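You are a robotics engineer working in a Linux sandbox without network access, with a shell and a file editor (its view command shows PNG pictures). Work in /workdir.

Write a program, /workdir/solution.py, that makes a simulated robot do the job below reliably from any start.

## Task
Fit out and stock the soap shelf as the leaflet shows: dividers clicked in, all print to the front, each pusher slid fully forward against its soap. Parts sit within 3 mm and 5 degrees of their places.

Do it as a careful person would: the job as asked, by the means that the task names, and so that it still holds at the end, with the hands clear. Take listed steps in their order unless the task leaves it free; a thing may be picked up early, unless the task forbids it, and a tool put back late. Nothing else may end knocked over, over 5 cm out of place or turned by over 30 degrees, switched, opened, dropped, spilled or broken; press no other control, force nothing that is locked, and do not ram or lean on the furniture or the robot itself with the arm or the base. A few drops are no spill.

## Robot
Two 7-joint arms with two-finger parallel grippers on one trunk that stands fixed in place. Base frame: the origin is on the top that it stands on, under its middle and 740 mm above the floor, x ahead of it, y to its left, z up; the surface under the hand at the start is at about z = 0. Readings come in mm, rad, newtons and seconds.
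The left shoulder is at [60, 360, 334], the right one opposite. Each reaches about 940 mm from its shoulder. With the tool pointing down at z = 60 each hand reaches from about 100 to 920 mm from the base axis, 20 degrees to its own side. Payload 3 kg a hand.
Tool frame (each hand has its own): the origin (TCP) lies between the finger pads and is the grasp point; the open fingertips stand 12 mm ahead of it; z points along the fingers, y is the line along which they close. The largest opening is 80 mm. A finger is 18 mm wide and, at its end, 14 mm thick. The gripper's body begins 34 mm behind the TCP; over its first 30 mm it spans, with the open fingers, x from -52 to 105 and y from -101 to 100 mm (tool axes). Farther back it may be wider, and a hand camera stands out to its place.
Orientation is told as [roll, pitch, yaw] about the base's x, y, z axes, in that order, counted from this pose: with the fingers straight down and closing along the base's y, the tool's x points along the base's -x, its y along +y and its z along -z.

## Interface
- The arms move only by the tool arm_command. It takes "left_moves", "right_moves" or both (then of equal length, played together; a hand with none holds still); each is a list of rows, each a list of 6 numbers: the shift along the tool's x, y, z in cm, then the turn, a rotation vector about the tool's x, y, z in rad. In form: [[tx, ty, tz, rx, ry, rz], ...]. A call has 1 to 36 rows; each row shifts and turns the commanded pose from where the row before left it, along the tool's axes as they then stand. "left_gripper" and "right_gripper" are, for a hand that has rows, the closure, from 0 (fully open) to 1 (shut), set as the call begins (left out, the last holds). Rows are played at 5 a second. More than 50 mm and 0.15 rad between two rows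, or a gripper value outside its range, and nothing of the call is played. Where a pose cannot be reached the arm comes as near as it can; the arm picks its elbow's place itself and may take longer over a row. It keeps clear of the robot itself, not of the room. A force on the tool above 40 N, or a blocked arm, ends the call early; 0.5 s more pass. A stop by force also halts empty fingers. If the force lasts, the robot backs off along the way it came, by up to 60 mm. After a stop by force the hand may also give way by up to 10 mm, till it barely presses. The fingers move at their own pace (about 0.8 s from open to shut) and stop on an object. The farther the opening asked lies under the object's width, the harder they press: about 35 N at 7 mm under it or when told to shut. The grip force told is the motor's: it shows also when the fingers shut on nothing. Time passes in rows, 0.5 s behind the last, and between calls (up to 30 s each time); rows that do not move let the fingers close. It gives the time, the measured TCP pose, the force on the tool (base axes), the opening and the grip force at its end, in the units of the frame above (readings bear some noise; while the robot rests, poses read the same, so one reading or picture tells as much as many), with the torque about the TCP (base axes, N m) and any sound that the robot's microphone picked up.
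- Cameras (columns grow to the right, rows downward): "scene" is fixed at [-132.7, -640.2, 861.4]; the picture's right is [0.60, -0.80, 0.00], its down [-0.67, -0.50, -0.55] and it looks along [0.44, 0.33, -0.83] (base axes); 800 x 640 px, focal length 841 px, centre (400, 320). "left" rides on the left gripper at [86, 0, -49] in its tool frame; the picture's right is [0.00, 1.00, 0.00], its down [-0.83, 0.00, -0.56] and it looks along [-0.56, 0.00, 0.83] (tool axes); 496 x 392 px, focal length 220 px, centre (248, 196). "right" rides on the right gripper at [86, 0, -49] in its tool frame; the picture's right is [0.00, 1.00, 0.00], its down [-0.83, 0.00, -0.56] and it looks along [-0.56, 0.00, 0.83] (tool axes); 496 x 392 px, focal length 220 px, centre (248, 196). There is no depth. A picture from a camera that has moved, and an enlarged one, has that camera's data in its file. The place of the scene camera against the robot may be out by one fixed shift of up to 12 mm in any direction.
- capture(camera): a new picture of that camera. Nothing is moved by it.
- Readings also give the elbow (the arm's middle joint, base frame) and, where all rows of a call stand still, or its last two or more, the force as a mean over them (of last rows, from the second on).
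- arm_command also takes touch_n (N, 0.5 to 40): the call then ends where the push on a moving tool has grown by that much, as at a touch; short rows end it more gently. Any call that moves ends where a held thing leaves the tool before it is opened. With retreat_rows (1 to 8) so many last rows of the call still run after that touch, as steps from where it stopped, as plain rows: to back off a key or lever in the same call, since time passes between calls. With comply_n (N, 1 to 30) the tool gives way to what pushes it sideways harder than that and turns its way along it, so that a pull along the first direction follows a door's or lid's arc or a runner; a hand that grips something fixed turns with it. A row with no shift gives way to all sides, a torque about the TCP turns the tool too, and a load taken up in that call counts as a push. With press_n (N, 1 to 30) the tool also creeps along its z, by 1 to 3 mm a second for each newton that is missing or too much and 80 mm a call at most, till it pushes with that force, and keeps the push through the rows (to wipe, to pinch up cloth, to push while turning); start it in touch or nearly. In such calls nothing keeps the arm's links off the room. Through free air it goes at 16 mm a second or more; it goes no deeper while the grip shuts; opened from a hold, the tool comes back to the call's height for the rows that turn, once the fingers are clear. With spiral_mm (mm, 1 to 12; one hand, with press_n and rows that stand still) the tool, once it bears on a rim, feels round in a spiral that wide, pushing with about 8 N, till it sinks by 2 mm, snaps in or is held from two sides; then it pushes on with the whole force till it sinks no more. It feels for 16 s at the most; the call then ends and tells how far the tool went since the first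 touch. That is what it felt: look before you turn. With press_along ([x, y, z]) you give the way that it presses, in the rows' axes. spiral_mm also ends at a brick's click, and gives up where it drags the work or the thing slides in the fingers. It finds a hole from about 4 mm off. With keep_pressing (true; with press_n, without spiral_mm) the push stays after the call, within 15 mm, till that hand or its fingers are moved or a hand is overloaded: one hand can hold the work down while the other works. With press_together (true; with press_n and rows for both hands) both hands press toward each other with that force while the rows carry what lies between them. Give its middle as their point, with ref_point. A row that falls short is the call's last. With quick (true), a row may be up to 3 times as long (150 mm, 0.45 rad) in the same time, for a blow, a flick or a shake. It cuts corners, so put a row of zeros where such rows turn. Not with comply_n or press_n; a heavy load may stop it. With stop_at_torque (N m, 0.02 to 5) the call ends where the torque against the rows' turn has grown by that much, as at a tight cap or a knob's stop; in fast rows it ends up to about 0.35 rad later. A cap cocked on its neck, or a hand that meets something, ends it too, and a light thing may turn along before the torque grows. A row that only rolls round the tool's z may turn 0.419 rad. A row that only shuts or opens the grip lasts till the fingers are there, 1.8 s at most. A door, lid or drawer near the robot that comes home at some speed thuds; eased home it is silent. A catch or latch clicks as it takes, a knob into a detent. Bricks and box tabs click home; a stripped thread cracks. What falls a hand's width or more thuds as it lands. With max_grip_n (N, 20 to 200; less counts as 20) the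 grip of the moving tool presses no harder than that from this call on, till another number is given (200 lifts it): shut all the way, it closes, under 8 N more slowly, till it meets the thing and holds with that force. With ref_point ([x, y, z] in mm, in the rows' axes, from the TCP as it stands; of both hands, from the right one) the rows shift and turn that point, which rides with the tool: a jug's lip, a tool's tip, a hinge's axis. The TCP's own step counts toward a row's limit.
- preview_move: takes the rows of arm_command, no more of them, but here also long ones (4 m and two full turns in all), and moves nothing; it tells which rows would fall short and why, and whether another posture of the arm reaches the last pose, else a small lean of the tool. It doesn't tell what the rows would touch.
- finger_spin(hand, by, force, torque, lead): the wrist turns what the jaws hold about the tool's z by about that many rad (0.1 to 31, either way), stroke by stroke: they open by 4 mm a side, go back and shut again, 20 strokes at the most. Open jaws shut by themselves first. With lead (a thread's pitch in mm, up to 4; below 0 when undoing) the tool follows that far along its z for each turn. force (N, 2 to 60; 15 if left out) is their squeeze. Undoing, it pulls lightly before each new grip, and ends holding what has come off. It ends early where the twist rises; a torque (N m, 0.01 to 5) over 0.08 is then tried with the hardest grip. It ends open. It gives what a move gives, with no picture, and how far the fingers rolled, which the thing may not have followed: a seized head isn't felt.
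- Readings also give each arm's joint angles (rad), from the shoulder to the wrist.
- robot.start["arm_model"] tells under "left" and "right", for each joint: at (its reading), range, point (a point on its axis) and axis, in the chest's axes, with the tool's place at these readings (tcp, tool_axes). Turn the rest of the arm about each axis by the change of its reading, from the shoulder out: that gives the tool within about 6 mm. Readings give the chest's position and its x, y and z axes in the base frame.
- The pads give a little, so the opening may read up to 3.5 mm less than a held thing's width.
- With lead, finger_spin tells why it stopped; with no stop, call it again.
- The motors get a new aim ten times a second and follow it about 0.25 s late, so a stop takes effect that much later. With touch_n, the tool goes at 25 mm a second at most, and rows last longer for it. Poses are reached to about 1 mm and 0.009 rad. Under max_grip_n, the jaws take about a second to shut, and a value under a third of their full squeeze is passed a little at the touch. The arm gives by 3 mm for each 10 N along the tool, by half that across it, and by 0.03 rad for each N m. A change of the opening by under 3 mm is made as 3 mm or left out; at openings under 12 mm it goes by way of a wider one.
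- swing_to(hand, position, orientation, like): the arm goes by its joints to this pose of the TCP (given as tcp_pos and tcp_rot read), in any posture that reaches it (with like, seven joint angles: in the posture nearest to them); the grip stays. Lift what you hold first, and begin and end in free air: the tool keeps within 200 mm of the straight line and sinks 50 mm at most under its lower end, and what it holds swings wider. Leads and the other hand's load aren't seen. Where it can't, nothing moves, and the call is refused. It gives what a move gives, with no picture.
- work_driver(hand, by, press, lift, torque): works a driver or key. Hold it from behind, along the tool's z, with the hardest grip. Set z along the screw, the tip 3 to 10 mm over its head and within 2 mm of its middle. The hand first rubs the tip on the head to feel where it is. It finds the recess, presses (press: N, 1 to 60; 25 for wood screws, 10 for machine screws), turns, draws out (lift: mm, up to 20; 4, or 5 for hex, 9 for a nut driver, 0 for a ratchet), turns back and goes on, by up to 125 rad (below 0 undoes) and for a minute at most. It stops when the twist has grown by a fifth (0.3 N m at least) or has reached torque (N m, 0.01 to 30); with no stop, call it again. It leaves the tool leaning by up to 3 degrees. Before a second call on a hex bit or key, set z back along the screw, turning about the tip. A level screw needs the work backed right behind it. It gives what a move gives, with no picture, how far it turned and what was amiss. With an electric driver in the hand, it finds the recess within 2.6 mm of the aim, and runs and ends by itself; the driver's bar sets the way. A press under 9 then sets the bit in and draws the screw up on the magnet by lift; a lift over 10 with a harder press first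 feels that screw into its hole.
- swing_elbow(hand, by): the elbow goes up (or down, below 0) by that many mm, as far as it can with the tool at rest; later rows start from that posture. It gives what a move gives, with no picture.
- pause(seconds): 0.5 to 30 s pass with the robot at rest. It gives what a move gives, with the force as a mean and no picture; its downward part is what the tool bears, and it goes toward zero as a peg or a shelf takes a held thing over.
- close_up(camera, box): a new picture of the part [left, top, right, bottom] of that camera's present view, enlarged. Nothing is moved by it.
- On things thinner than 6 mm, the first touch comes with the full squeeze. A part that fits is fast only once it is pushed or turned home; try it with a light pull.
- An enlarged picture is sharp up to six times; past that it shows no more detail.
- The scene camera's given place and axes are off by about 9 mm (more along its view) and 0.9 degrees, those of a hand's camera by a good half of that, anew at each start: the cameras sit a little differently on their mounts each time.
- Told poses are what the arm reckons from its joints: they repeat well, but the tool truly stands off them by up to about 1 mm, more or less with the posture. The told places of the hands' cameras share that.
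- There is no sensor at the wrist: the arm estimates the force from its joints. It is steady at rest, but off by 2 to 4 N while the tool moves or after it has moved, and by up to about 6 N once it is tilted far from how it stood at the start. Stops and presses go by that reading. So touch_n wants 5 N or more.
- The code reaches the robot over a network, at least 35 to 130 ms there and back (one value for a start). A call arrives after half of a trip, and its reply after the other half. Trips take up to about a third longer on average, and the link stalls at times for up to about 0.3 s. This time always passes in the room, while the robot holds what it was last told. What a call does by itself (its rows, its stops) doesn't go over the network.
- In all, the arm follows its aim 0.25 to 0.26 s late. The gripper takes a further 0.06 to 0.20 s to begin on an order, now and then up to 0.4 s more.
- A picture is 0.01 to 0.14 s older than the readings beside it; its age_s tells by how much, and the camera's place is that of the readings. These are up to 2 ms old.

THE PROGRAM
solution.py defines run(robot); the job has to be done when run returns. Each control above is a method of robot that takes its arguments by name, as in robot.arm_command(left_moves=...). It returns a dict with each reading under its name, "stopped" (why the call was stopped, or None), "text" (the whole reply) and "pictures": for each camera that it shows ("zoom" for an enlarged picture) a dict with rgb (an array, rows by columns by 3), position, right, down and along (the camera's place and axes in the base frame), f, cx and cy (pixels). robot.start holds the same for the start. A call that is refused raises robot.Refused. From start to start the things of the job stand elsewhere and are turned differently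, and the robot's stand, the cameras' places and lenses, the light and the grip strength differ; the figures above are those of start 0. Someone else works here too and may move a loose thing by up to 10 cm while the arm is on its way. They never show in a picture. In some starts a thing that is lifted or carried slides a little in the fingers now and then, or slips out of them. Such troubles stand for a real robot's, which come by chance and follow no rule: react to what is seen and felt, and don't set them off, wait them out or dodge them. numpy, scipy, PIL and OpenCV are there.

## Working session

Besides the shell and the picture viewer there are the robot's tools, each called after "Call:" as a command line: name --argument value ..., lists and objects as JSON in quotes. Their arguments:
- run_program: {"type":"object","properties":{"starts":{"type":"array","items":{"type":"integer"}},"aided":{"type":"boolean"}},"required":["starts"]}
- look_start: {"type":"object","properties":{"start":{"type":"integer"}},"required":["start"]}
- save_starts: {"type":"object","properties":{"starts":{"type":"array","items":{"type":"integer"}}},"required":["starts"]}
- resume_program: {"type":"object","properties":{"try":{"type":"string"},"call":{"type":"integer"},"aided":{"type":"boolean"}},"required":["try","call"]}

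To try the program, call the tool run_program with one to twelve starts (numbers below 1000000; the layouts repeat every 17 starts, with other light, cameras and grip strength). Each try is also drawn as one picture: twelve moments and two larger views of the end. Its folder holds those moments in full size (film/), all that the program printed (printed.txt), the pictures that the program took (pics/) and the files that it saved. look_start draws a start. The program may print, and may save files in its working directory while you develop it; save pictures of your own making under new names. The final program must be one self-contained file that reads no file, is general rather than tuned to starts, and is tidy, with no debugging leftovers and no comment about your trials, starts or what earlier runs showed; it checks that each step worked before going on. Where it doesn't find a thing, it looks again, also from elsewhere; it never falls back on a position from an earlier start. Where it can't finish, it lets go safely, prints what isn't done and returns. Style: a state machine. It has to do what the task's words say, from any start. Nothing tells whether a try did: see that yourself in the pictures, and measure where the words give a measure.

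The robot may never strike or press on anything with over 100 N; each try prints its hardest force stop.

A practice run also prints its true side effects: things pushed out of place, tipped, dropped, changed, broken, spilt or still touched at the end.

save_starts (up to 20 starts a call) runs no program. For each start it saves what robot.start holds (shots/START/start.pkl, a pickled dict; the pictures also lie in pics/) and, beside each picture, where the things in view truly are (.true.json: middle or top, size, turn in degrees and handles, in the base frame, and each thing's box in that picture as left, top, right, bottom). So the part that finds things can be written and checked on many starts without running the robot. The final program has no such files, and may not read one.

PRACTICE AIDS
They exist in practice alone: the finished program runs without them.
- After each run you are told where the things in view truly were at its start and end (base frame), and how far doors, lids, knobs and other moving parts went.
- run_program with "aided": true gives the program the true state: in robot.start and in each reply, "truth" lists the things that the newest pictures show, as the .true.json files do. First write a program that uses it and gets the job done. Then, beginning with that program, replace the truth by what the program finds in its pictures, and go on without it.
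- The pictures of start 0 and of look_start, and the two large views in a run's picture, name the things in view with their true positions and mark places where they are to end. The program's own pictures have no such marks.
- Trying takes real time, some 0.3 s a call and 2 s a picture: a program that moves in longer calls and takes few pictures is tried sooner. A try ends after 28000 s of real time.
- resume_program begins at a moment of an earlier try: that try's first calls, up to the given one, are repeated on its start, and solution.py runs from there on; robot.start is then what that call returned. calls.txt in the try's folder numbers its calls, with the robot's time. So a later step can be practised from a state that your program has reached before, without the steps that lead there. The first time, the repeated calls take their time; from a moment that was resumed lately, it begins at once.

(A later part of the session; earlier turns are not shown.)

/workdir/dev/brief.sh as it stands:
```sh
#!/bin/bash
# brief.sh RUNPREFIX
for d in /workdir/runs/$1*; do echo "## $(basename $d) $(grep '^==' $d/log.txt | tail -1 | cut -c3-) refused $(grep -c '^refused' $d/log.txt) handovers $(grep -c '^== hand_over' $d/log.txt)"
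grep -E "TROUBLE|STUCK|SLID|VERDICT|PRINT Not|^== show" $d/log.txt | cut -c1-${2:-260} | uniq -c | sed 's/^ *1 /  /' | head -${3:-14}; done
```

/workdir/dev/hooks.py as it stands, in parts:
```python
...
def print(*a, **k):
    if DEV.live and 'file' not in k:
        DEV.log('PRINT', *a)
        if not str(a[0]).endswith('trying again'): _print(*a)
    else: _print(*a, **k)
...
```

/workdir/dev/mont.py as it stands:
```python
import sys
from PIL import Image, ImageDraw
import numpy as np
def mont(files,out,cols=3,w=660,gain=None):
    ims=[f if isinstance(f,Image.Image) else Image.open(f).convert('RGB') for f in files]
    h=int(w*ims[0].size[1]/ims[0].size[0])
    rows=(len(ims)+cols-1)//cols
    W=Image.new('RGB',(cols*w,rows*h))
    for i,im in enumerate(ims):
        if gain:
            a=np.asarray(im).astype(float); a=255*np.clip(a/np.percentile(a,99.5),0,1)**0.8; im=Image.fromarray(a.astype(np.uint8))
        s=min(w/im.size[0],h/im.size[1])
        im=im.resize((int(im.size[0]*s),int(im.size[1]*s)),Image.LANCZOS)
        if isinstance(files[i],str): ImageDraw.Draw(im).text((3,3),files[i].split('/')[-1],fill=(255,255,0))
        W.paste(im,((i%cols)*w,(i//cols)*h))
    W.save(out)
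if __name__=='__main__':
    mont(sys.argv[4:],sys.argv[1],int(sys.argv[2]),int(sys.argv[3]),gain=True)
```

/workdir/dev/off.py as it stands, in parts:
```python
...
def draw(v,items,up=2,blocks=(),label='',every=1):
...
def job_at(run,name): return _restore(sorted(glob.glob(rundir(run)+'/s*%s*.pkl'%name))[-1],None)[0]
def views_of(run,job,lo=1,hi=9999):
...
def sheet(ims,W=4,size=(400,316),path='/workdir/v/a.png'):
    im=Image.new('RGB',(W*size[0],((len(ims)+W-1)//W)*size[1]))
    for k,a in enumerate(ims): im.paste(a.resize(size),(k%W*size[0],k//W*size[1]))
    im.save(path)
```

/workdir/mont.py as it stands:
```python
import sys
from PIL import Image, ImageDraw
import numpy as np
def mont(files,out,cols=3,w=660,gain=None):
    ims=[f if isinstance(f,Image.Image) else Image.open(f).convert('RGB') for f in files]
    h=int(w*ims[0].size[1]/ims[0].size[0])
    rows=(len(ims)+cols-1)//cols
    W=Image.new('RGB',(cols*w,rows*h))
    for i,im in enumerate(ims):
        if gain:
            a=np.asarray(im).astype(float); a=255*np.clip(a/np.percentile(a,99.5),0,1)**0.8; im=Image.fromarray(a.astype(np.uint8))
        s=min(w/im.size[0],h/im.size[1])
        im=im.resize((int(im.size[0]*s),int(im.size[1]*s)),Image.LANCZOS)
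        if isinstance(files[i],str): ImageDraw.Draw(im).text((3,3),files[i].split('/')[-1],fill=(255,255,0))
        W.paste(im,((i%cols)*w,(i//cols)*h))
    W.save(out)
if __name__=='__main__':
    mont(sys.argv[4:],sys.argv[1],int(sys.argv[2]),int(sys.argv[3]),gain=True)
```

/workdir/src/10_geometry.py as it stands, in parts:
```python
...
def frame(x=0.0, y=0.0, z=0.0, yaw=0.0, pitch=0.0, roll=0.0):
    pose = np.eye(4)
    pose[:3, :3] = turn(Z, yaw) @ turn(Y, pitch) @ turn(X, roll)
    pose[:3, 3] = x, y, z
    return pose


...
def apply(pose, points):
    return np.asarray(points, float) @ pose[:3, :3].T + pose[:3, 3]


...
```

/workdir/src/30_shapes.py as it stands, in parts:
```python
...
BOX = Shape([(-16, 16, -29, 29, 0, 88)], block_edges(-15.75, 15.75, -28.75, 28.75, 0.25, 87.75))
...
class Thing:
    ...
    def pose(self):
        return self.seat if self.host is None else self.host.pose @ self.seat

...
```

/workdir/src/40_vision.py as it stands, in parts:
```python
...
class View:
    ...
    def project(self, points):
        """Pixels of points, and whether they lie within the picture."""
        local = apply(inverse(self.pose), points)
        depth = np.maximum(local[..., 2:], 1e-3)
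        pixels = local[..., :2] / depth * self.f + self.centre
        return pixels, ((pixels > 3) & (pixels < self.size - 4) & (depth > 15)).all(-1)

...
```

Call:
run_program --starts '[38,40,55,57,39,41,43,46]' --aided true

```text
start 38: the program ran to its end; ended at 1457 s after 954 calls; force stops 0; side effects: none; picture: runs/049_start38/film.png
truly, at the start (base frame, mm): front stop middle [273.0, -568.0, 27.0], turned -94.0 degrees; rose soap ticket middle [193.0, -563.0, 21.0], turned -94.0 degrees; rose soap box middle [94.0, -22.0, 44.0], turned -69.0 degrees; rose soap box middle [448.0, -151.0, 44.0], turned 131.0 degrees; front stop middle [313.0, -571.0, 27.0], turned -94.0 degrees; lemon soap ticket middle [233.0, -566.0, 21.0], turned -94.0 degrees; lemon soap box middle [174.0, 104.0, 44.0], turned -87.0 degrees; front stop middle [353.0, -574.0, 27.0], turned -94.0 degrees; ocean soap box middle [197.0, 178.0, 44.0], turned -162.0 degrees; ocean soap box middle [410.0, 244.0, 44.0], turned 101.0 degrees; offer sign middle [423.0, 81.0, 82.0], turned -97.0 degrees; divider middle [343.0, -366.0, 30.0], turned -99.0 degrees; divider middle [338.0, -401.0, 30.0], turned -99.0 degrees; divider middle [332.0, -437.0, 30.0], turned -99.0 degrees; divider middle [327.0, -472.0, 30.0], turned -99.0 degrees; right pusher middle [357.0, -266.0, 44.0], slid to -0.0 (shut 0.0, open 118.0)
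truly, at the end (base frame, mm): front stop middle [224.0, -200.0, 35.0], turned -90.0 degrees; rose soap ticket middle [183.0, -134.0, 29.0], turned -90.0 degrees; rose soap box middle [276.0, -134.0, 60.0], turned -90.0 degrees; rose soap box middle [244.0, -135.0, 60.0], turned -90.0 degrees; front stop middle [224.0, -265.0, 35.0], turned -90.0 degrees; lemon soap ticket middle [184.0, -200.0, 29.0], turned -90.0 degrees; lemon soap box middle [244.0, -200.0, 60.0], turned -90.0 degrees; lemon soap box middle [276.0, -200.0, 60.0], turned -90.0 degrees; front stop middle [222.0, -135.0, 35.0], turned -90.0 degrees; ocean soap ticket middle [184.0, -266.0, 29.0], turned -90.0 degrees; ocean soap box middle [277.0, -267.0, 60.0], turned -90.0 degrees; ocean soap box middle [245.0, -266.0, 60.0], turned -90.0 degrees; offer sign middle [384.0, -199.0, 90.0], turned -90.0 degrees; divider middle [300.0, -101.0, 38.0], turned -90.0 degrees; divider middle [301.0, -299.0, 38.0], turned -90.0 degrees; divider middle [300.0, -233.0, 38.0], turned -90.0 degrees
truly, parts that move: right pusher slides from 0 (shut) to 118 (open) mm: -0 at the start, -0 to -0 on the way, 0 at the end; left pusher slides from 0 (shut) to 118 (open) mm: 0 at the start, 0 to 0 on the way, 0 at the end; middle pusher slides from 0 (shut) to 118 (open) mm: 0 at the start, 0 to 0 on the way, 0 at the end
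The shelf is fitted out and stocked.

start 40: the program ran to its end; ended at 2004 s after 1205 calls; force stops 0; side effects: none; picture: runs/049_start40/film.png
truly, at the start (base frame, mm): front stop middle [258.0, -587.0, 27.0], turned -77.0 degrees; rose soap ticket middle [180.0, -604.0, 21.0], turned -77.0 degrees; rose soap box middle [319.0, 261.0, 44.0], turned -134.0 degrees; front stop middle [297.0, -578.0, 27.0], turned -77.0 degrees; lemon soap ticket middle [219.0, -595.0, 21.0], turned -77.0 degrees; lemon soap box middle [252.0, 128.0, 44.0], turned 11.0 degrees; lemon soap box middle [484.0, -8.0, 44.0], turned -103.0 degrees; front stop middle [336.0, -569.0, 27.0], turned -77.0 degrees; ocean soap ticket middle [141.0, -613.0, 21.0], turned -77.0 degrees; offer sign middle [376.0, 111.0, 82.0], turned -85.0 degrees; divider middle [309.0, -376.0, 30.0], turned -91.0 degrees; divider middle [309.0, -412.0, 30.0], turned -91.0 degrees; divider middle [309.0, -448.0, 30.0], turned -91.0 degrees; divider middle [308.0, -484.0, 30.0], turned -91.0 degrees; leaflet middle [562.0, -333.0, 133.0], turned -92.0 degrees; left pusher middle [357.0, -134.0, 44.0], slid to -0.0 (shut 0.0, open 118.0)
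truly, at the end (base frame, mm): front stop middle [223.0, -200.0, 35.0], turned -90.0 degrees; rose soap ticket middle [185.0, -134.0, 29.0], turned -90.0 degrees; rose soap box middle [276.0, -134.0, 60.0], turned -90.0 degrees; rose soap box middle [244.0, -134.0, 60.0], turned -90.0 degrees; front stop middle [223.0, -134.0, 35.0], turned -90.0 degrees; lemon soap ticket middle [183.0, -200.0, 29.0], turned -90.0 degrees; lemon soap box middle [244.0, -200.0, 60.0], turned -90.0 degrees; lemon soap box middle [276.0, -200.0, 60.0], turned -90.0 degrees; front stop middle [223.0, -266.0, 35.0], turned -89.0 degrees; ocean soap ticket middle [185.0, -266.0, 29.0], turned -90.0 degrees; ocean soap box middle [277.0, -266.0, 60.0], turned -90.0 degrees; ocean soap box middle [245.0, -267.0, 60.0], turned -90.0 degrees; offer sign middle [385.0, -200.0, 90.0], turned -90.0 degrees; divider middle [300.0, -101.0, 38.0], turned -90.0 degrees; divider middle [301.0, -299.0, 38.0], turned -90.0 degrees; divider middle [300.0, -167.0, 38.0], turned -90.0 degrees
truly, parts that move: left pusher slides from 0 (shut) to 118 (open) mm: -0 at the start, -0 to -0 on the way, 0 at the end; middle pusher slides from 0 (shut) to 118 (open) mm: 0 at the start, 0 to 0 on the way, 0 at the end; right pusher slides from 0 (shut) to 118 (open) mm: 0 at the start, 0 to 0 on the way, 0 at the end
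The shelf is fitted out and stocked.

start 55: the program ran to its end; ended at 1502 s after 974 calls; force stops 0; side effects: none; picture: runs/049_start55/film.png
truly, at the start (base frame, mm): front stop middle [273.0, -568.0, 27.0], turned -94.0 degrees; rose soap ticket middle [193.0, -563.0, 21.0], turned -94.0 degrees; rose soap box middle [448.0, -151.0, 44.0], turned 131.0 degrees; front stop middle [313.0, -571.0, 27.0], turned -94.0 degrees; lemon soap ticket middle [233.0, -566.0, 21.0], turned -94.0 degrees; lemon soap box middle [282.0, 248.0, 44.0], turned 13.0 degrees; front stop middle [353.0, -574.0, 27.0], turned -94.0 degrees; ocean soap ticket middle [153.0, -560.0, 21.0], turned -94.0 degrees; ocean soap box middle [197.0, 178.0, 44.0], turned -162.0 degrees; ocean soap box middle [410.0, 244.0, 44.0], turned 101.0 degrees; offer sign middle [423.0, 81.0, 82.0], turned -97.0 degrees; divider middle [343.0, -366.0, 30.0], turned -99.0 degrees; divider middle [338.0, -401.0, 30.0], turned -99.0 degrees; divider middle [332.0, -437.0, 30.0], turned -99.0 degrees; divider middle [327.0, -472.0, 30.0], turned -99.0 degrees; divider holder middle [335.0, -419.0, 6.0], turned -99.0 degrees
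truly, at the end (base frame, mm): front stop middle [223.0, -200.0, 35.0], turned -90.0 degrees; rose soap ticket middle [185.0, -134.0, 29.0], turned -89.0 degrees; rose soap box middle [276.0, -135.0, 60.0], turned -90.0 degrees; rose soap box middle [244.0, -134.0, 60.0], turned -90.0 degrees; front stop middle [224.0, -266.0, 35.0], turned -90.0 degrees; lemon soap ticket middle [185.0, -200.0, 29.0], turned -90.0 degrees; lemon soap box middle [245.0, -199.0, 60.0], turned -90.0 degrees; lemon soap box middle [277.0, -200.0, 60.0], turned -90.0 degrees; front stop middle [223.0, -135.0, 35.0], turned -90.0 degrees; ocean soap ticket middle [184.0, -267.0, 29.0], turned -90.0 degrees; ocean soap box middle [277.0, -266.0, 60.0], turned -90.0 degrees; ocean soap box middle [245.0, -267.0, 60.0], turned -90.0 degrees; offer sign middle [385.0, -200.0, 90.0], turned -90.0 degrees; divider middle [300.0, -101.0, 38.0], turned -90.0 degrees; divider middle [301.0, -299.0, 38.0], turned -90.0 degrees; divider middle [301.0, -233.0, 38.0], turned -90.0 degrees
truly, parts that move: middle pusher slides from 0 (shut) to 118 (open) mm: 0 at the start, 0 to 0 on the way, 0 at the end; left pusher slides from 0 (shut) to 118 (open) mm: 0 at the start, 0 to 0 on the way, 0 at the end; right pusher slides from 0 (shut) to 118 (open) mm: 0 at the start, 0 to 0 on the way, 0 at the end
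The shelf is fitted out and stocked.

start 57: the program ran to its end; ended at 1778 s after 1121 calls; force stops 0; side effects: none; picture: runs/049_start57/film.png
truly, at the start (base frame, mm): front stop middle [258.0, -587.0, 27.0], turned -77.0 degrees; rose soap ticket middle [180.0, -604.0, 21.0], turned -77.0 degrees; rose soap box middle [319.0, 261.0, 44.0], turned -134.0 degrees; rose soap box middle [207.0, -23.0, 44.0], turned -14.0 degrees; front stop middle [297.0, -578.0, 27.0], turned -77.0 degrees; lemon soap ticket middle [219.0, -595.0, 21.0], turned -77.0 degrees; lemon soap box middle [252.0, 128.0, 44.0], turned 11.0 degrees; lemon soap box middle [484.0, -9.0, 44.0], turned -103.0 degrees; front stop middle [336.0, -569.0, 27.0], turned -77.0 degrees; ocean soap ticket middle [141.0, -613.0, 21.0], turned -77.0 degrees; ocean soap box middle [80.0, 129.0, 44.0], turned -92.0 degrees; offer sign middle [376.0, 111.0, 82.0], turned -85.0 degrees; divider middle [309.0, -376.0, 30.0], turned -91.0 degrees; divider middle [309.0, -412.0, 30.0], turned -91.0 degrees; divider middle [309.0, -448.0, 30.0], turned -91.0 degrees; divider middle [308.0, -484.0, 30.0], turned -91.0 degrees
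truly, at the end (base frame, mm): front stop middle [222.0, -266.0, 35.0], turned -90.0 degrees; rose soap ticket middle [183.0, -133.0, 29.0], turned -91.0 degrees; rose soap box middle [276.0, -134.0, 60.0], turned -90.0 degrees; rose soap box middle [244.0, -135.0, 60.0], turned -90.0 degrees; front stop middle [222.0, -199.0, 35.0], turned -90.0 degrees; lemon soap ticket middle [183.0, -201.0, 29.0], turned -90.0 degrees; lemon soap box middle [276.0, -199.0, 60.0], turned -90.0 degrees; lemon soap box middle [244.0, -200.0, 60.0], turned -90.0 degrees; front stop middle [221.0, -134.0, 35.0], turned -90.0 degrees; ocean soap ticket middle [183.0, -267.0, 29.0], turned -90.0 degrees; ocean soap box middle [276.0, -265.0, 60.0], turned -90.0 degrees; ocean soap box middle [244.0, -267.0, 60.0], turned -90.0 degrees; offer sign middle [384.0, -200.0, 90.0], turned -90.0 degrees; divider middle [300.0, -101.0, 38.0], turned -90.0 degrees; divider middle [300.0, -299.0, 38.0], turned -90.0 degrees; divider middle [300.0, -167.0, 38.0], turned -90.0 degrees
The shelf is fitted out and stocked.

start 39: the program ran to its end; ended at 1253 s after 867 calls; force stops 0; side effects: none; picture: runs/049_start39/film.png
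truly, at the start (base frame, mm): front stop middle [333.0, -230.0, 27.0], turned -91.0 degrees; rose soap ticket middle [253.0, -229.0, 21.0], turned -91.0 degrees; rose soap box middle [454.0, 627.0, 44.0], turned 131.0 degrees; rose soap box middle [243.0, 320.0, 44.0], turned 17.0 degrees; front stop middle [373.0, -231.0, 27.0], turned -91.0 degrees; lemon soap ticket middle [293.0, -230.0, 21.0], turned -91.0 degrees; lemon soap box middle [404.0, 426.0, 44.0], turned 150.0 degrees; lemon soap box middle [295.0, 432.0, 44.0], turned -122.0 degrees; front stop middle [413.0, -231.0, 27.0], turned -91.0 degrees; ocean soap ticket middle [213.0, -229.0, 21.0], turned -91.0 degrees; ocean soap box middle [216.0, 405.0, 44.0], turned -9.0 degrees; ocean soap box middle [319.0, 545.0, 44.0], turned 104.0 degrees; offer sign middle [551.0, 408.0, 82.0], turned -83.0 degrees; divider middle [351.0, -19.0, 30.0], turned -83.0 degrees; divider middle [355.0, -55.0, 30.0], turned -83.0 degrees; divider middle [359.0, -91.0, 30.0], turned -83.0 degrees
truly, at the end (base frame, mm): front stop middle [273.0, 151.0, 35.0], turned -90.0 degrees; rose soap ticket middle [233.0, 216.0, 29.0], turned -90.0 degrees; rose soap box middle [326.0, 215.0, 60.0], turned -90.0 degrees; rose soap box middle [294.0, 215.0, 60.0], turned -90.0 degrees; front stop middle [273.0, 217.0, 35.0], turned -90.0 degrees; lemon soap ticket middle [234.0, 150.0, 29.0], turned -91.0 degrees; lemon soap box middle [294.0, 150.0, 60.0], turned -90.0 degrees; lemon soap box middle [326.0, 151.0, 60.0], turned -90.0 degrees; front stop middle [271.0, 83.0, 35.0], turned -90.0 degrees; ocean soap ticket middle [234.0, 83.0, 29.0], turned -90.0 degrees; ocean soap box middle [326.0, 84.0, 60.0], turned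 -90.0 degrees; ocean soap box middle [294.0, 84.0, 60.0], turned -90.0 degrees; offer sign middle [434.0, 149.0, 90.0], turned -90.0 degrees; divider middle [350.0, 51.0, 38.0], turned -90.0 degrees; divider middle [350.0, 117.0, 38.0], turned -90.0 degrees; divider middle [350.0, 183.0, 38.0], turned -90.0 degrees
The shelf is fitted out and stocked.

start 41: the program ran to its end; ended at 1158 s after 799 calls; force stops 0; side effects: none; picture: runs/049_start41/film.png
truly, at the start (base frame, mm): front stop middle [278.0, -553.0, 27.0], turned -97.0 degrees; rose soap ticket middle [199.0, -543.0, 21.0], turned -97.0 degrees; front stop middle [318.0, -558.0, 27.0], turned -97.0 degrees; lemon soap ticket middle [239.0, -548.0, 21.0], turned -97.0 degrees; lemon soap box middle [470.0, 63.0, 44.0], turned -62.0 degrees; lemon soap box middle [308.0, 49.0, 44.0], turned 32.0 degrees; front stop middle [358.0, -563.0, 27.0], turned -97.0 degrees; ocean soap ticket middle [159.0, -538.0, 21.0], turned -97.0 degrees; ocean soap box middle [156.0, -52.0, 44.0], turned 146.0 degrees; offer sign middle [385.0, 199.0, 82.0], turned -102.0 degrees; divider middle [368.0, -336.0, 30.0], turned -86.0 degrees; divider middle [370.0, -372.0, 30.0], turned -86.0 degrees; divider middle [372.0, -408.0, 30.0], turned -86.0 degrees; divider middle [374.0, -444.0, 30.0], turned -86.0 degrees; leaflet middle [614.0, -307.0, 133.0], turned -89.0 degrees; divider holder middle [371.0, -390.0, 6.0], turned -86.0 degrees
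truly, at the end (base frame, mm): front stop middle [271.0, -217.0, 35.0], turned -90.0 degrees; rose soap ticket middle [233.0, -85.0, 29.0], turned -90.0 degrees; rose soap box middle [326.0, -85.0, 60.0], turned -90.0 degrees; rose soap box middle [294.0, -84.0, 60.0], turned -90.0 degrees; front stop middle [273.0, -84.0, 35.0], turned -90.0 degrees; lemon soap ticket middle [235.0, -151.0, 29.0], turned -90.0 degrees; lemon soap box middle [294.0, -149.0, 60.0], turned -90.0 degrees; lemon soap box middle [326.0, -150.0, 60.0], turned -90.0 degrees; front stop middle [271.0, -150.0, 35.0], turned -90.0 degrees; ocean soap ticket middle [234.0, -216.0, 29.0], turned -89.0 degrees; ocean soap box middle [294.0, -216.0, 60.0], turned -90.0 degrees; ocean soap box middle [326.0, -216.0, 60.0], turned -90.0 degrees; offer sign middle [434.0, -150.0, 90.0], turned -90.0 degrees; divider middle [350.0, -249.0, 38.0], turned -90.0 degrees; divider middle [350.0, -183.0, 38.0], turned -90.0 degrees; divider middle [350.0, -117.0, 38.0], turned -90.0 degrees
truly, parts that move: left pusher slides from 0 (shut) to 118 (open) mm: -0 at the start, -0 to -0 on the way, 0 at the end; middle pusher slides from 0 (shut) to 118 (open) mm: -0 at the start, -0 to -0 on the way, 0 at the end; right pusher slides from 0 (shut) to 118 (open) mm: 0 at the start, 0 to 0 on the way, 0 at the end
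The shelf is fitted out and stocked.

start 43: the program ran to its end; ended at 1310 s after 886 calls; force stops 0; side effects: none; picture: runs/049_start43/film.png
truly, at the start (base frame, mm): front stop middle [280.0, -240.0, 27.0], turned -80.0 degrees; rose soap ticket middle [201.0, -254.0, 21.0], turned -80.0 degrees; rose soap box middle [309.0, 506.0, 44.0], turned 52.0 degrees; rose soap box middle [421.0, 637.0, 44.0], turned 46.0 degrees; front stop middle [320.0, -234.0, 27.0], turned -80.0 degrees; lemon soap ticket middle [241.0, -247.0, 21.0], turned -80.0 degrees; lemon soap box middle [234.0, 353.0, 44.0], turned 85.0 degrees; lemon soap box middle [353.0, 316.0, 44.0], turned -43.0 degrees; front stop middle [359.0, -227.0, 27.0], turned -80.0 degrees; ocean soap ticket middle [162.0, -260.0, 21.0], turned -80.0 degrees; ocean soap box middle [601.0, 336.0, 44.0], turned -172.0 degrees; ocean soap box middle [306.0, 419.0, 44.0], turned -126.0 degrees; offer sign middle [449.0, 393.0, 82.0], turned -82.0 degrees; divider middle [352.0, -17.0, 30.0], turned -96.0 degrees; divider middle [348.0, -53.0, 30.0], turned -96.0 degrees; divider middle [345.0, -89.0, 30.0], turned -96.0 degrees
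truly, at the end (base frame, mm): front stop middle [273.0, 84.0, 35.0], turned -90.0 degrees; rose soap ticket middle [233.0, 216.0, 29.0], turned -90.0 degrees; rose soap box middle [326.0, 217.0, 60.0], turned -90.0 degrees; rose soap box middle [294.0, 217.0, 60.0], turned -90.0 degrees; front stop middle [273.0, 151.0, 35.0], turned -90.0 degrees; lemon soap ticket middle [233.0, 151.0, 29.0], turned -90.0 degrees; lemon soap box middle [326.0, 151.0, 60.0], turned -90.0 degrees; lemon soap box middle [294.0, 149.0, 60.0], turned -90.0 degrees; front stop middle [272.0, 216.0, 35.0], turned -90.0 degrees; ocean soap ticket middle [234.0, 85.0, 29.0], turned -91.0 degrees; ocean soap box middle [325.0, 84.0, 60.0], turned -90.0 degrees; ocean soap box middle [293.0, 86.0, 60.0], turned -90.0 degrees; offer sign middle [434.0, 150.0, 90.0], turned -90.0 degrees; divider middle [349.0, 51.0, 38.0], turned -90.0 degrees; divider middle [350.0, 117.0, 38.0], turned -90.0 degrees; divider middle [350.0, 183.0, 38.0], turned -90.0 degrees
The shelf is fitted out and stocked.

start 46: the program ran to its end; ended at 155 s after 122 calls; force stops 0; side effects: none; picture: runs/049_start46/film.png
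truly, at the start (base frame, mm): front stop middle [320.0, -568.0, 27.0], turned -103.0 degrees; rose soap ticket middle [242.0, -550.0, 21.0], turned -103.0 degrees; rose soap box middle [567.0, 177.0, 44.0], turned 30.0 degrees; rose soap box middle [279.0, 89.0, 44.0], turned 62.0 degrees; front stop middle [359.0, -577.0, 27.0], turned -103.0 degrees; lemon soap ticket middle [281.0, -559.0, 21.0], turned -103.0 degrees; lemon soap box middle [482.0, 75.0, 44.0], turned 3.0 degrees; front stop middle [398.0, -586.0, 27.0], turned -103.0 degrees; ocean soap ticket middle [203.0, -541.0, 21.0], turned -103.0 degrees; ocean soap box middle [291.0, 342.0, 44.0], turned -10.0 degrees; offer sign middle [428.0, 172.0, 82.0], turned -91.0 degrees; divider middle [292.0, -318.0, 30.0], turned -102.0 degrees; divider middle [284.0, -353.0, 30.0], turned -102.0 degrees; divider middle [276.0, -388.0, 30.0], turned -102.0 degrees; divider middle [268.0, -423.0, 30.0], turned -102.0 degrees; ticket holder middle [301.0, -563.0, 8.0], turned -103.0 degrees
truly, at the end (base frame, mm): front stop middle [320.0, -568.0, 27.0], turned -103.0 degrees; rose soap ticket middle [242.0, -550.0, 21.0], turned -103.0 degrees; rose soap box middle [567.0, 177.0, 44.0], turned 30.0 degrees; rose soap box middle [279.0, 89.0, 44.0], turned 62.0 degrees; front stop middle [359.0, -577.0, 27.0], turned -103.0 degrees; lemon soap ticket middle [281.0, -559.0, 21.0], turned -103.0 degrees; lemon soap box middle [113.0, 177.0, 44.0], turned -11.0 degrees; lemon soap box middle [482.0, 75.0, 44.0], turned 3.0 degrees; front stop middle [398.0, -586.0, 27.0], turned -103.0 degrees; ocean soap ticket middle [203.0, -541.0, 21.0], turned -103.0 degrees; ocean soap box middle [291.0, 342.0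, 44.0], turned -10.0 degrees; ocean soap box middle [197.0, 8.0, 44.0], turned -18.0 degrees; offer sign middle [428.0, 172.0, 82.0], turned -91.0 degrees; divider middle [292.0, -318.0, 30.0], turned -102.0 degrees; divider middle [284.0, -353.0, 30.0], turned -102.0 degrees; divider middle [276.0, -388.0, 30.0], turned -102.0 degrees
truly, parts that move: left pusher slides from 0 (shut) to 118 (open) mm: -0 at the start, -0 to -0 on the way, -0 at the end
not all the things of the job are to be seen
Not done: divider, divider, divider, divider, front stop, front stop, front stop, first rose soap, first lemon soap, first ocean soap, second rose soap, second lemon soap, second ocean soap, rose pusher, lemon pusher, ocean pusher, rose ticket, ocean ticket, lemon ticket, sign
```

```bash
cd /workdir; grep -av "swing\|glide" runs/049_start46/log.txt | cut -c1-220 | head -70; dev/brief.sh 049 200 12 | cut -c1-260
```

```text
== survey  call 0 t=0 real=0
   shelf 0.41 0.98 722
  found shelf (array([ 341.2, -152.3,    0. ]), -0.4)
   candidates [(0.54, 0.71, array([ 520., -228.])), (0.43, 0.54, array([ 531., -165.])), (0.42, 0.54, array([ 504., -314.]))]
  found leaflet (array([ 519.9, -227.6,    4.8]), -10.7)
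== calibrate  call 31 t=25 real=25
  supports [0.97, 0.95, 0.99, 0.97, 0.93, 0.99]
  supports [0.97, 1.0, 1.0, 0.97, 1.0, 1.0]
  supports [0.98, 0.99, 1.0, 0.97, 1.0, 1.0]
  supports [0.98, 0.99, 1.0, 0.97, 1.0, 1.0]
calibrated [-2.29  5.24  5.53 -1.88  7.82 -6.22] [ 349.91 -149.76   -0.22    0.      0.      0.  ]
  supports [0.95, 0.97, 0.99, 0.97, 0.96, 0.98]
  supports [0.96, 0.97, 0.98, 0.98, 0.97, 0.97]
  supports [0.96, 0.97, 0.98, 0.98, 0.97, 0.96]
  supports [0.96, 0.97, 0.98, 0.98, 0.97, 0.96]
calibrated [ 3.43 -0.34 -7.21  5.9  -2.02  1.67] [ 350.05 -149.64   -0.1     0.      0.      0.  ]
== take_stock  call 86 t=110 real=80
   candidates [(0.55, 0.88, array([ 517., -226.])), (0.44, 0.54, array([ 525., -185.])), (0.43, 0.58, array([ 501., -312.]))]
  found leaflet (array([ 517. , -225.6,    7.7]), -10.3)
   candidates [(0.42, 0.83, array([429., 172.])), (0.4, 0.83, array([429., 172.])), (0.4, 0.83, array([429., 172.]))]
  found stand (array([429.2, 172.4,   0. ]), -0.6)
   candidates [(0.67, 0.93, array([ 280., -370.])), (0.63, 0.93, array([ 280., -370.])), (0.61, 0.93, array([ 280., -370.]))]
  found rack (array([ 280. , -370.4,    0. ]), -12.2)
   candidates [(0.4, 0.81, array([ 301., -563.])), (0.3, 0.74, array([ 340., -571.])), (0.3, 0.7, array([ 302., -559.]))]
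  found holder (array([ 300.9, -562.6,    0. ]), -12.6)
   candidates [(0.8, 0.87, array([566., 178.])), (0.71, 0.89, array([278.,  89.]))]
  found rose soap (array([565.6, 177.8,   0. ]), -60.0)
   orient rose soap [0.26 0.77] [1]
   candidates [(0.71, 0.91, array([482.,  76.])), (0.35, 0.39, array([121., 184.]))]
  found lemon soap (array([481.7,  75.8,   0. ]), -87.5)
   orient lemon soap [0.27 0.64] [1]
   candidates [(0.66, 0.95, array([290., 342.])), (0.52, 0.93, array([196.,   8.]))]
  found ocean soap (array([290.3, 342.5,   0. ]), 80.3)
   orient ocean soap [0.71 0.2 ] [0]
   candidates [(0.71, 0.89, array([278.,  89.])), (0.41, 0.48, array([269.,  72.]))]
  found rose soap (array([277.9,  89.5,   0. ]), -28.7)
   orient rose soap [0.23 0.8 ] [1]
   candidates [(0.35, 0.39, array([121., 184.])), (0.25, 0.31, array([122., 162.]))]
  found lemon soap None
   candidates [(0.52, 0.93, array([196.,   8.])), (0.27, 0.44, array([219., -15.]))]
  found ocean soap (array([196.5,   8. ,   0. ]), 71.6)
   orient ocean soap [0.77 0.25] [0]
== survey  call 86 t=110 real=129
== calibrate  call 108 t=138 real=142
== take_stock  call 108 t=138 real=142
   candidates [(0.56, 0.84, array([ 516., -225.])), (0.45, 0.5, array([ 523., -184.])), (0.45, 0.46, array([ 505., -283.]))]
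  found leaflet (array([ 515.9, -225.2,   10. ]), -10.4)
   candidates [(0.39, 0.43, array([119., 184.])), (0.27, 0.42, array([124., 160.]))]
  found lemon soap None
== survey  call 108 t=138 real=146
== calibrate  call 120 t=150 real=153
== take_stock  call 120 t=150 real=153
   candidates [(0.56, 0.83, array([ 516., -225.])), (0.45, 0.47, array([ 523., -184.])), (0.45, 0.5, array([ 504., -289.]))]
  found leaflet (array([ 515.9, -225.2,   10. ]), -10.4)
   candidates [(0.39, 0.43, array([119., 184.])), (0.27, 0.42, array([124., 160.]))]
  found lemon soap None
== survey  call 120 t=150 real=159
STUCK not all the things of the job are to be seen
PRINT not all the things of the job are to be seen
== give_up  call 120 t=150 real=159
== finish  call 120 t=150 real=159
== report  call 120 t=150 real=159
PRINT Not done: divider, divider, divider, divider, front stop, front stop, front stop, first rose soap, first lemon soap, first ocean soap, second rose soap, second lemon soap, second ocean soap, rose pusher, lemon push
VERDICT ['divider ?', 'divider ?', 'divider ?', 'divider ?', 'front stop ?', 'front stop ?', 'front stop ?', 'first rose soap ?', 'first lemon soap ?', 'first ocean soap ?', 'second rose soap ?', 'second lemon soap ?', '
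## 049_start38  report  call 952 t=1457 real=1007 refused 2 handovers 3
  VERDICT ['divider ?', 'rose ticket [-1.5 -0.3  0.5] tilt 4 yaw 0']
## 049_start39  report  call 865 t=1253 real=839 refused 1 handovers 0
  VERDICT ['divider ?', 'front stop [-1.3 -1.2  0. ] tilt 4 yaw -0', 'sign [ 1.7 -2.   0.5] tilt 0 yaw -0']
## 049_start40  report  call 1203 t=2003 real=1330 refused 9 handovers 7
  TROUBLE the front stop has slipped out of the right hand
      2    SLID
  VERDICT ['divider ?']
## 049_start41  report  call 797 t=1158 real=791 refused 5 handovers 0
  VERDICT ['divider ?', 'front stop [-1.6 -0.   0. ] tilt 4 yaw -0', 'front stop [-1.8 -1.   0. ] tilt 4 yaw -0', 'rose ticket [-0.6 -0.9  0.5] tilt 4 yaw -0']
## 049_start43  report  call 884 t=1309 real=892 refused 0 handovers 4
      2    SLID
  VERDICT ['divider ?']
## 049_start46  report  call 120 t=150 real=159 refused 0 handovers 0
  STUCK not all the things of the job are to be seen
  PRINT Not done: divider, divider, divider, divider, front stop, front stop, front stop, first rose soap, first lemon soap, first ocean soap, second rose soap, second lemon soap, second ocean soap, ros
  VERDICT ['divider ?', 'divider ?', 'divider ?', 'divider ?', 'front stop ?', 'front stop ?', 'front stop ?', 'first rose soap ?', 'first lemon soap ?', 'first ocean soap ?', 'second rose soap ?', 'sec
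## 049_start55  report  call 972 t=1502 real=1062 refused 1 handovers 3
  VERDICT ['divider ?']
## 049_start57  report  call 1119 t=1778 real=1236 refused 5 handovers 9
      2    SLID
  TROUBLE the front stop did not go all the way in
     SLID
  VERDICT ['divider ?', 'front stop [-0.8 -0.4  0. ] tilt 5 yaw 0', 'front stop [ 0.7 -0.4  0. ] tilt 4 yaw 0']
```

```bash
cd /workdir; ls runs/049_start46/ | head -40 | tr '\n' ' '; cat dev/off.py | head -60; sed -n 95,215p src/40_vision.py
```

```text
calls.txt end_truth.pkl film film.png log.txt pics printed.txt s0120_finish.pkl s0120_give_up.pkl s0120_report.pkl solution.py start.pkl import pickle,time,json,glob,os,sys
for _f in sorted(glob.glob('/workdir/src/*.py'))+['/workdir/dev/hooks.py']: exec(compile(open(_f).read(),_f,'exec'))
from PIL import Image, ImageDraw
from mont import mont
LAY=json.load(open('/workdir/v/layouts.json'))
def unpack(d):
    c=Camera.__new__(Camera); c.mount=d['mount']; c.table=d['table']; c.drawn=frame(86.0, 0.0, -49.0, pitch=-0.5975) @ frame(yaw=np.pi / 2)
    v=View.__new__(View); v.camera=c; v.rgb=d['rgb']; v.hands=d['hands']; v.tool=d['tool']; v.f=d['f']; v.centre=d['centre']; v.size=np.array(v.rgb.shape[1::-1]); v.cache={}
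    return v
class Saved:
    def __init__(s,d): s.points,s.ways,s.own=d['points'],d['ways'],d['own']
    def placed(s,p): return [(p@a,b) for a,b in s.own]
def rundir(r):
    if os.path.isdir('/workdir/runs/'+r): return '/workdir/runs/'+r
    return sorted(glob.glob('/workdir/runs/%s*'%r))[-1] if not os.path.isdir(r) else r
def load(run,name):
    f=sorted(glob.glob(rundir(run)+'/'+(('f%03d_'%name) if isinstance(name,int) else name)+'*.pkl'))[0]
    d=pickle.load(open(f,'rb')); d['views']=[unpack(v) for v in d['views']]; d['file']=f
    if 'points' in d: d['saved']=Saved(d)
    return d
def gray(a,s=1): return Image.fromarray(np.uint8(np.clip(a*255*s,0,255))).convert('RGB')
def draw(v,items,up=2,blocks=(),label='',every=1):
    a=v.rgb.astype(float); a=255*np.clip(a/np.percentile(a,99.5),0,1)**0.7
    im=Image.fromarray(a.astype(np.uint8)).resize((a.shape[1]*up,a.shape[0]*up),Image.BICUBIC); d=ImageDraw.Draw(im)
    B=list(blocks)+[x for s,p in items for x in s.placed(p)]
    for k,(s,p) in enumerate(items):
        px,ok=v.sees(apply(p,s.points[::every]),B)
        for u in (px[ok]+.5)*up-.5: d.rectangle([u[0]-.6,u[1]-.6,u[0]+.6,u[1]+.6],fill=[(255,0,0),(0,255,255),(255,0,255)][k%3])
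    d.text((4,4),label,fill=(255,255,0))
    return im
import __main__
class Refused(Exception): pass
__main__.Refused=Refused
def job_at(run,name): return _restore(sorted(glob.glob(rundir(run)+'/s*%s*.pkl'%name))[-1],None)[0]
def views_of(run,job,lo=1,hi=9999):
    out=[]
    for f in sorted(glob.glob(rundir(run)+'/pics/*_zoom.json')):
        n=int(os.path.basename(f).split('_')[0])
        if not lo<=n<=hi: continue
        p=json.load(open(f)); p['rgb']=np.array(Image.open(f[:-4]+'png').convert('RGB'))
        cam=job.arms[0 if p['position'][1]>0 else 1].camera
        v=View(p,cam,np.zeros(3),[]); v.tool[:3,3]=np.array(p['position'])-v.tool[:3,:3]@cam.drawn[:3,3]
        v.hands=hand_shape(80,camera=False).placed(v.tool); v.n=n; out.append(v)
    return out
def sheet(ims,W=4,size=(400,316),path='/workdir/v/a.png'):
    im=Image.new('RGB',(W*size[0],((len(ims)+W-1)//W)*size[1]))
    for k,a in enumerate(ims): im.paste(a.resize(size),(k%W*size[0],k//W*size[1]))
    im.save(path)
    def tint(self):
        return np.float16(log_colours(self.rgb) - self.camera.table + TABLE_TINT)

    def clear(self):
        """Which pixels the robot's own hands leave clear."""
        v, u = np.mgrid[:self.size[1]:8, :self.size[0]:8]
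        rays = np.dstack([(np.dstack([u, v]) - self.centre) / self.f, np.ones(u.shape)])
        hidden = Solids(self.hands).hide(apply(self.pose, rays * 300), self.pose[:3, 3])
        hidden = cv2.resize(np.float32(hidden), tuple(map(int, self.size)))
        return np.uint8(cv2.dilate(hidden, np.ones((9, 9))) == 0)

    def cue(self, name):
        """A picture of how much each pixel looks like a paint, or like a whole face or ridge of it."""
        if name == 'ridge':
            light = np.float32(self.tint[..., 2])
            peak = cv2.morphologyEx(light, cv2.MORPH_TOPHAT, np.ones((7, 7)))
            return ramp(peak, 0.05, 0.2) * self.cue('white') * ramp(light, -0.1, 0.1)
        if name.startswith('whole '):
            paint = self.cue(name[6:])
            closed = cv2.morphologyEx(paint, cv2.MORPH_CLOSE, np.ones((5, 5)))
            return np.maximum(closed, np.float32(ndimage.binary_fill_holes(closed > 0.4)))
        if name == 'flavour':
            return np.maximum.reduce([self.cue(paint) for paint in FLAVOURS])
        return np.float32(PAINTS[name](*np.moveaxis(np.float32(self.tint), -1, 0)))

    def patches(self):
        """The numbers of the patches of even colour; 0 at their borders."""
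        slope = sum(cv2.Sobel(self.soft, -1, *d) ** 2 for d in ((1, 0), (0, 1))).sum(2)
        return ndimage.label(slope < max(2.5, 7 * np.median(slope)))[0]

    def render(self, blocks):
        """For each pixel the depth of the nearest of the blocks, and its number (-1 for none)."""
        depth, number = np.full(self.size[::-1], 1e4, np.float32), np.full(self.size[::-1], -1)
        for k, (pose, block) in enumerate(blocks):
            seat = inverse(self.pose) @ pose
            corners = apply(seat, list(itertools.product(*np.reshape(block, (3, 2)))))
            pixels = corners[:, :2] / np.maximum(corners[:, 2:], 1) * self.f + self.centre
            (u0, v0), (u1, v1) = np.clip([pixels.min(0), pixels.max(0) + 2], 0, self.size).astype(int)
            if corners[:, 2].max() > 1 and u0 < u1 and v0 < v1:
                u, v = ((np.arange(a, b, dtype=np.float32) - np.float32(c)) / np.float32(self.f)
                        for a, b, c in zip((u0, v0), (u1, v1), self.centre))
                enter, leave = 0, depth[v0:v1, u0:u1]
                for axis, eye, limits in zip(np.float32(seat[:3, :3].T), inverse(seat)[:3, 3],
                                             np.reshape(block, (3, 2))):
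                    ray = axis[0] * u + axis[1] * v[:, None] + axis[2]
                    ray[ray == 0] = 1e-6
                    a, b = (np.float32(limit - eye) / ray for limit in limits)
                    enter, leave = np.maximum(enter, np.minimum(a, b)), np.minimum(leave, np.maximum(a, b))
                hit = enter < leave
                depth[v0:v1, u0:u1][hit], number[v0:v1, u0:u1][hit] = enter[hit], k
        return depth, number

    def edges_near(self, tolerance):
        """The pictures of the edges, widened by so many pixels."""
        size = 2 * int(tolerance) + 1
        return np.array([cv2.blur(cv2.dilate(layer, np.ones((size, size), np.uint8)), (size, size))
                         for layer in self.edges])

    def learn_table(self):
        """Take the table's colour from a wide view of it."""
        points = np.mgrid[100:500:10, -600:600:10, 0:1].reshape(3, -1).T.astype(float)
        pixels, seen = self.sees(points)
        self.camera.table = np.median(sample(log_colours(self.rgb), pixels[seen]), 0)


class Ground:
    """A grid over a part of the table, in which upright things are looked for."""

    def __init__(self, x0, x1, y0, y1, cell):
        self.cell = cell
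        self.xy = np.moveaxis(np.mgrid[x0:x1:cell, y0:y1:cell], 0, -1).astype(float)

    def column(self, views, cue, heights):
        """How well each cell could carry a column of that look, judged by all the views."""
        total, count = np.zeros((2, len(heights), *self.xy.shape[:2]), np.float32)
        for view in views:
            look = view.cue(cue)
            for k, z in enumerate(heights):
                pixels, inside = view.project(np.dstack([self.xy, np.full(self.xy.shape[:2], z)]))
                clear = sample(view.clear, pixels[inside])
                total[k][inside] += clear * sample(look, pixels[inside])
                count[k][inside] += clear
        layers = total / np.maximum(count, 1)
        return (layers.min(0) + layers.mean(0)) / 2

    def stencil(self, rectangles, yaw, rim):
        """Weights that reward a footprint and punish the rim around it."""
        reach = int((np.hypot(*abs(np.array(rectangles)).reshape(-1, 2, 2).max((0, 2))) + rim)
                    / self.cell) + 2
        xy = np.moveaxis(np.mgrid[-reach:reach + 1, -reach:reach + 1], 0, -1) * self.cell
        x, y = np.moveaxis(xy @ turn(Z, yaw)[:2, :2], -1, 0)
        out = np.min([np.maximum(np.maximum(x0 - x, x - x1), np.maximum(y0 - y, y - y1))
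                      for x0, x1, y0, y1 in rectangles], 0)
        inner = ramp(out, self.cell / 2, -self.cell / 2)
        outer = ramp(out, rim / 3, rim / 2) * ramp(out, rim + self.cell, rim)
        return np.float32(inner / inner.sum() - outer / outer.sum())

    def spots(self, footprints, rim, yaws, count, spacing, allowed=None):
        """The places, as (score, pose), where footprints (column, rectangles) fit best."""
        best, best_yaw = np.full(self.xy.shape[:2], -1.0), np.zeros(self.xy.shape[:2])
        for yaw in yaws:
            score = np.mean([cv2.filter2D(column, -1, self.stencil(rectangles, yaw, rim),
                                          borderType=cv2.BORDER_CONSTANT)
                             for column, rectangles in footprints], 0)
            best_yaw[score > best] = yaw
            best = np.maximum(best, score)
        if allowed is not None:
            best[~allowed] = -1
        found = []
        for _ in range(count):
            cell = np.unravel_index(best.argmax(), best.shape)
            found.append((best[cell], frame(*self.xy[cell], 0, best_yaw[cell])))
            best[np.linalg.norm(self.xy - self.xy[cell], axis=-1) < spacing] = -1
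        return found

    def clear_of(self, blocks, margin, z=20):
        points = np.dstack([self.xy, np.full(self.xy.shape[:2], z)])
        return Solids(blocks).distance(points) > margin
```

```bash
cd /workdir/dev; export OMP_NUM_THREADS=1; cat > t95.py <<'E'
from off import *
job=job_at('049_start46','give_up')
V=views_of('049_start46',job)
print(len(V),[v.n for v in V])
T=frame(113,177,0,np.radians(-11+90))
ims=[]
for v in V:
    px,ok=v.project(apply(T,BOX.middle)[None])
    if ok[0]:
        im=draw(v,[(BOX,T)],up=2,label=str(v.n),every=3); u,w=px[0]*2
        c=im.crop((u-150,w-120,u+150,w+120)); ImageDraw.Draw(c).text((4,4),str(v.n)+str(v.pose[:3,3].round()),fill=(255,255,0)); ims.append(c)
sheet(ims,5,(300,240))
E
python3 t95.py
```

```text
52 [8, 9, 10, 11, 15, 16, 17, 18, 23, 24, 25, 26, 29, 30, 31, 32, 40, 49, 53, 59, 63, 66, 74, 77, 81, 87, 91, 100, 108, 109, 110, 111, 113, 114, 115, 116, 120, 121, 122, 123, 125, 126, 127, 128, 132, 133, 134, 135, 138, 139, 140, 141]
```

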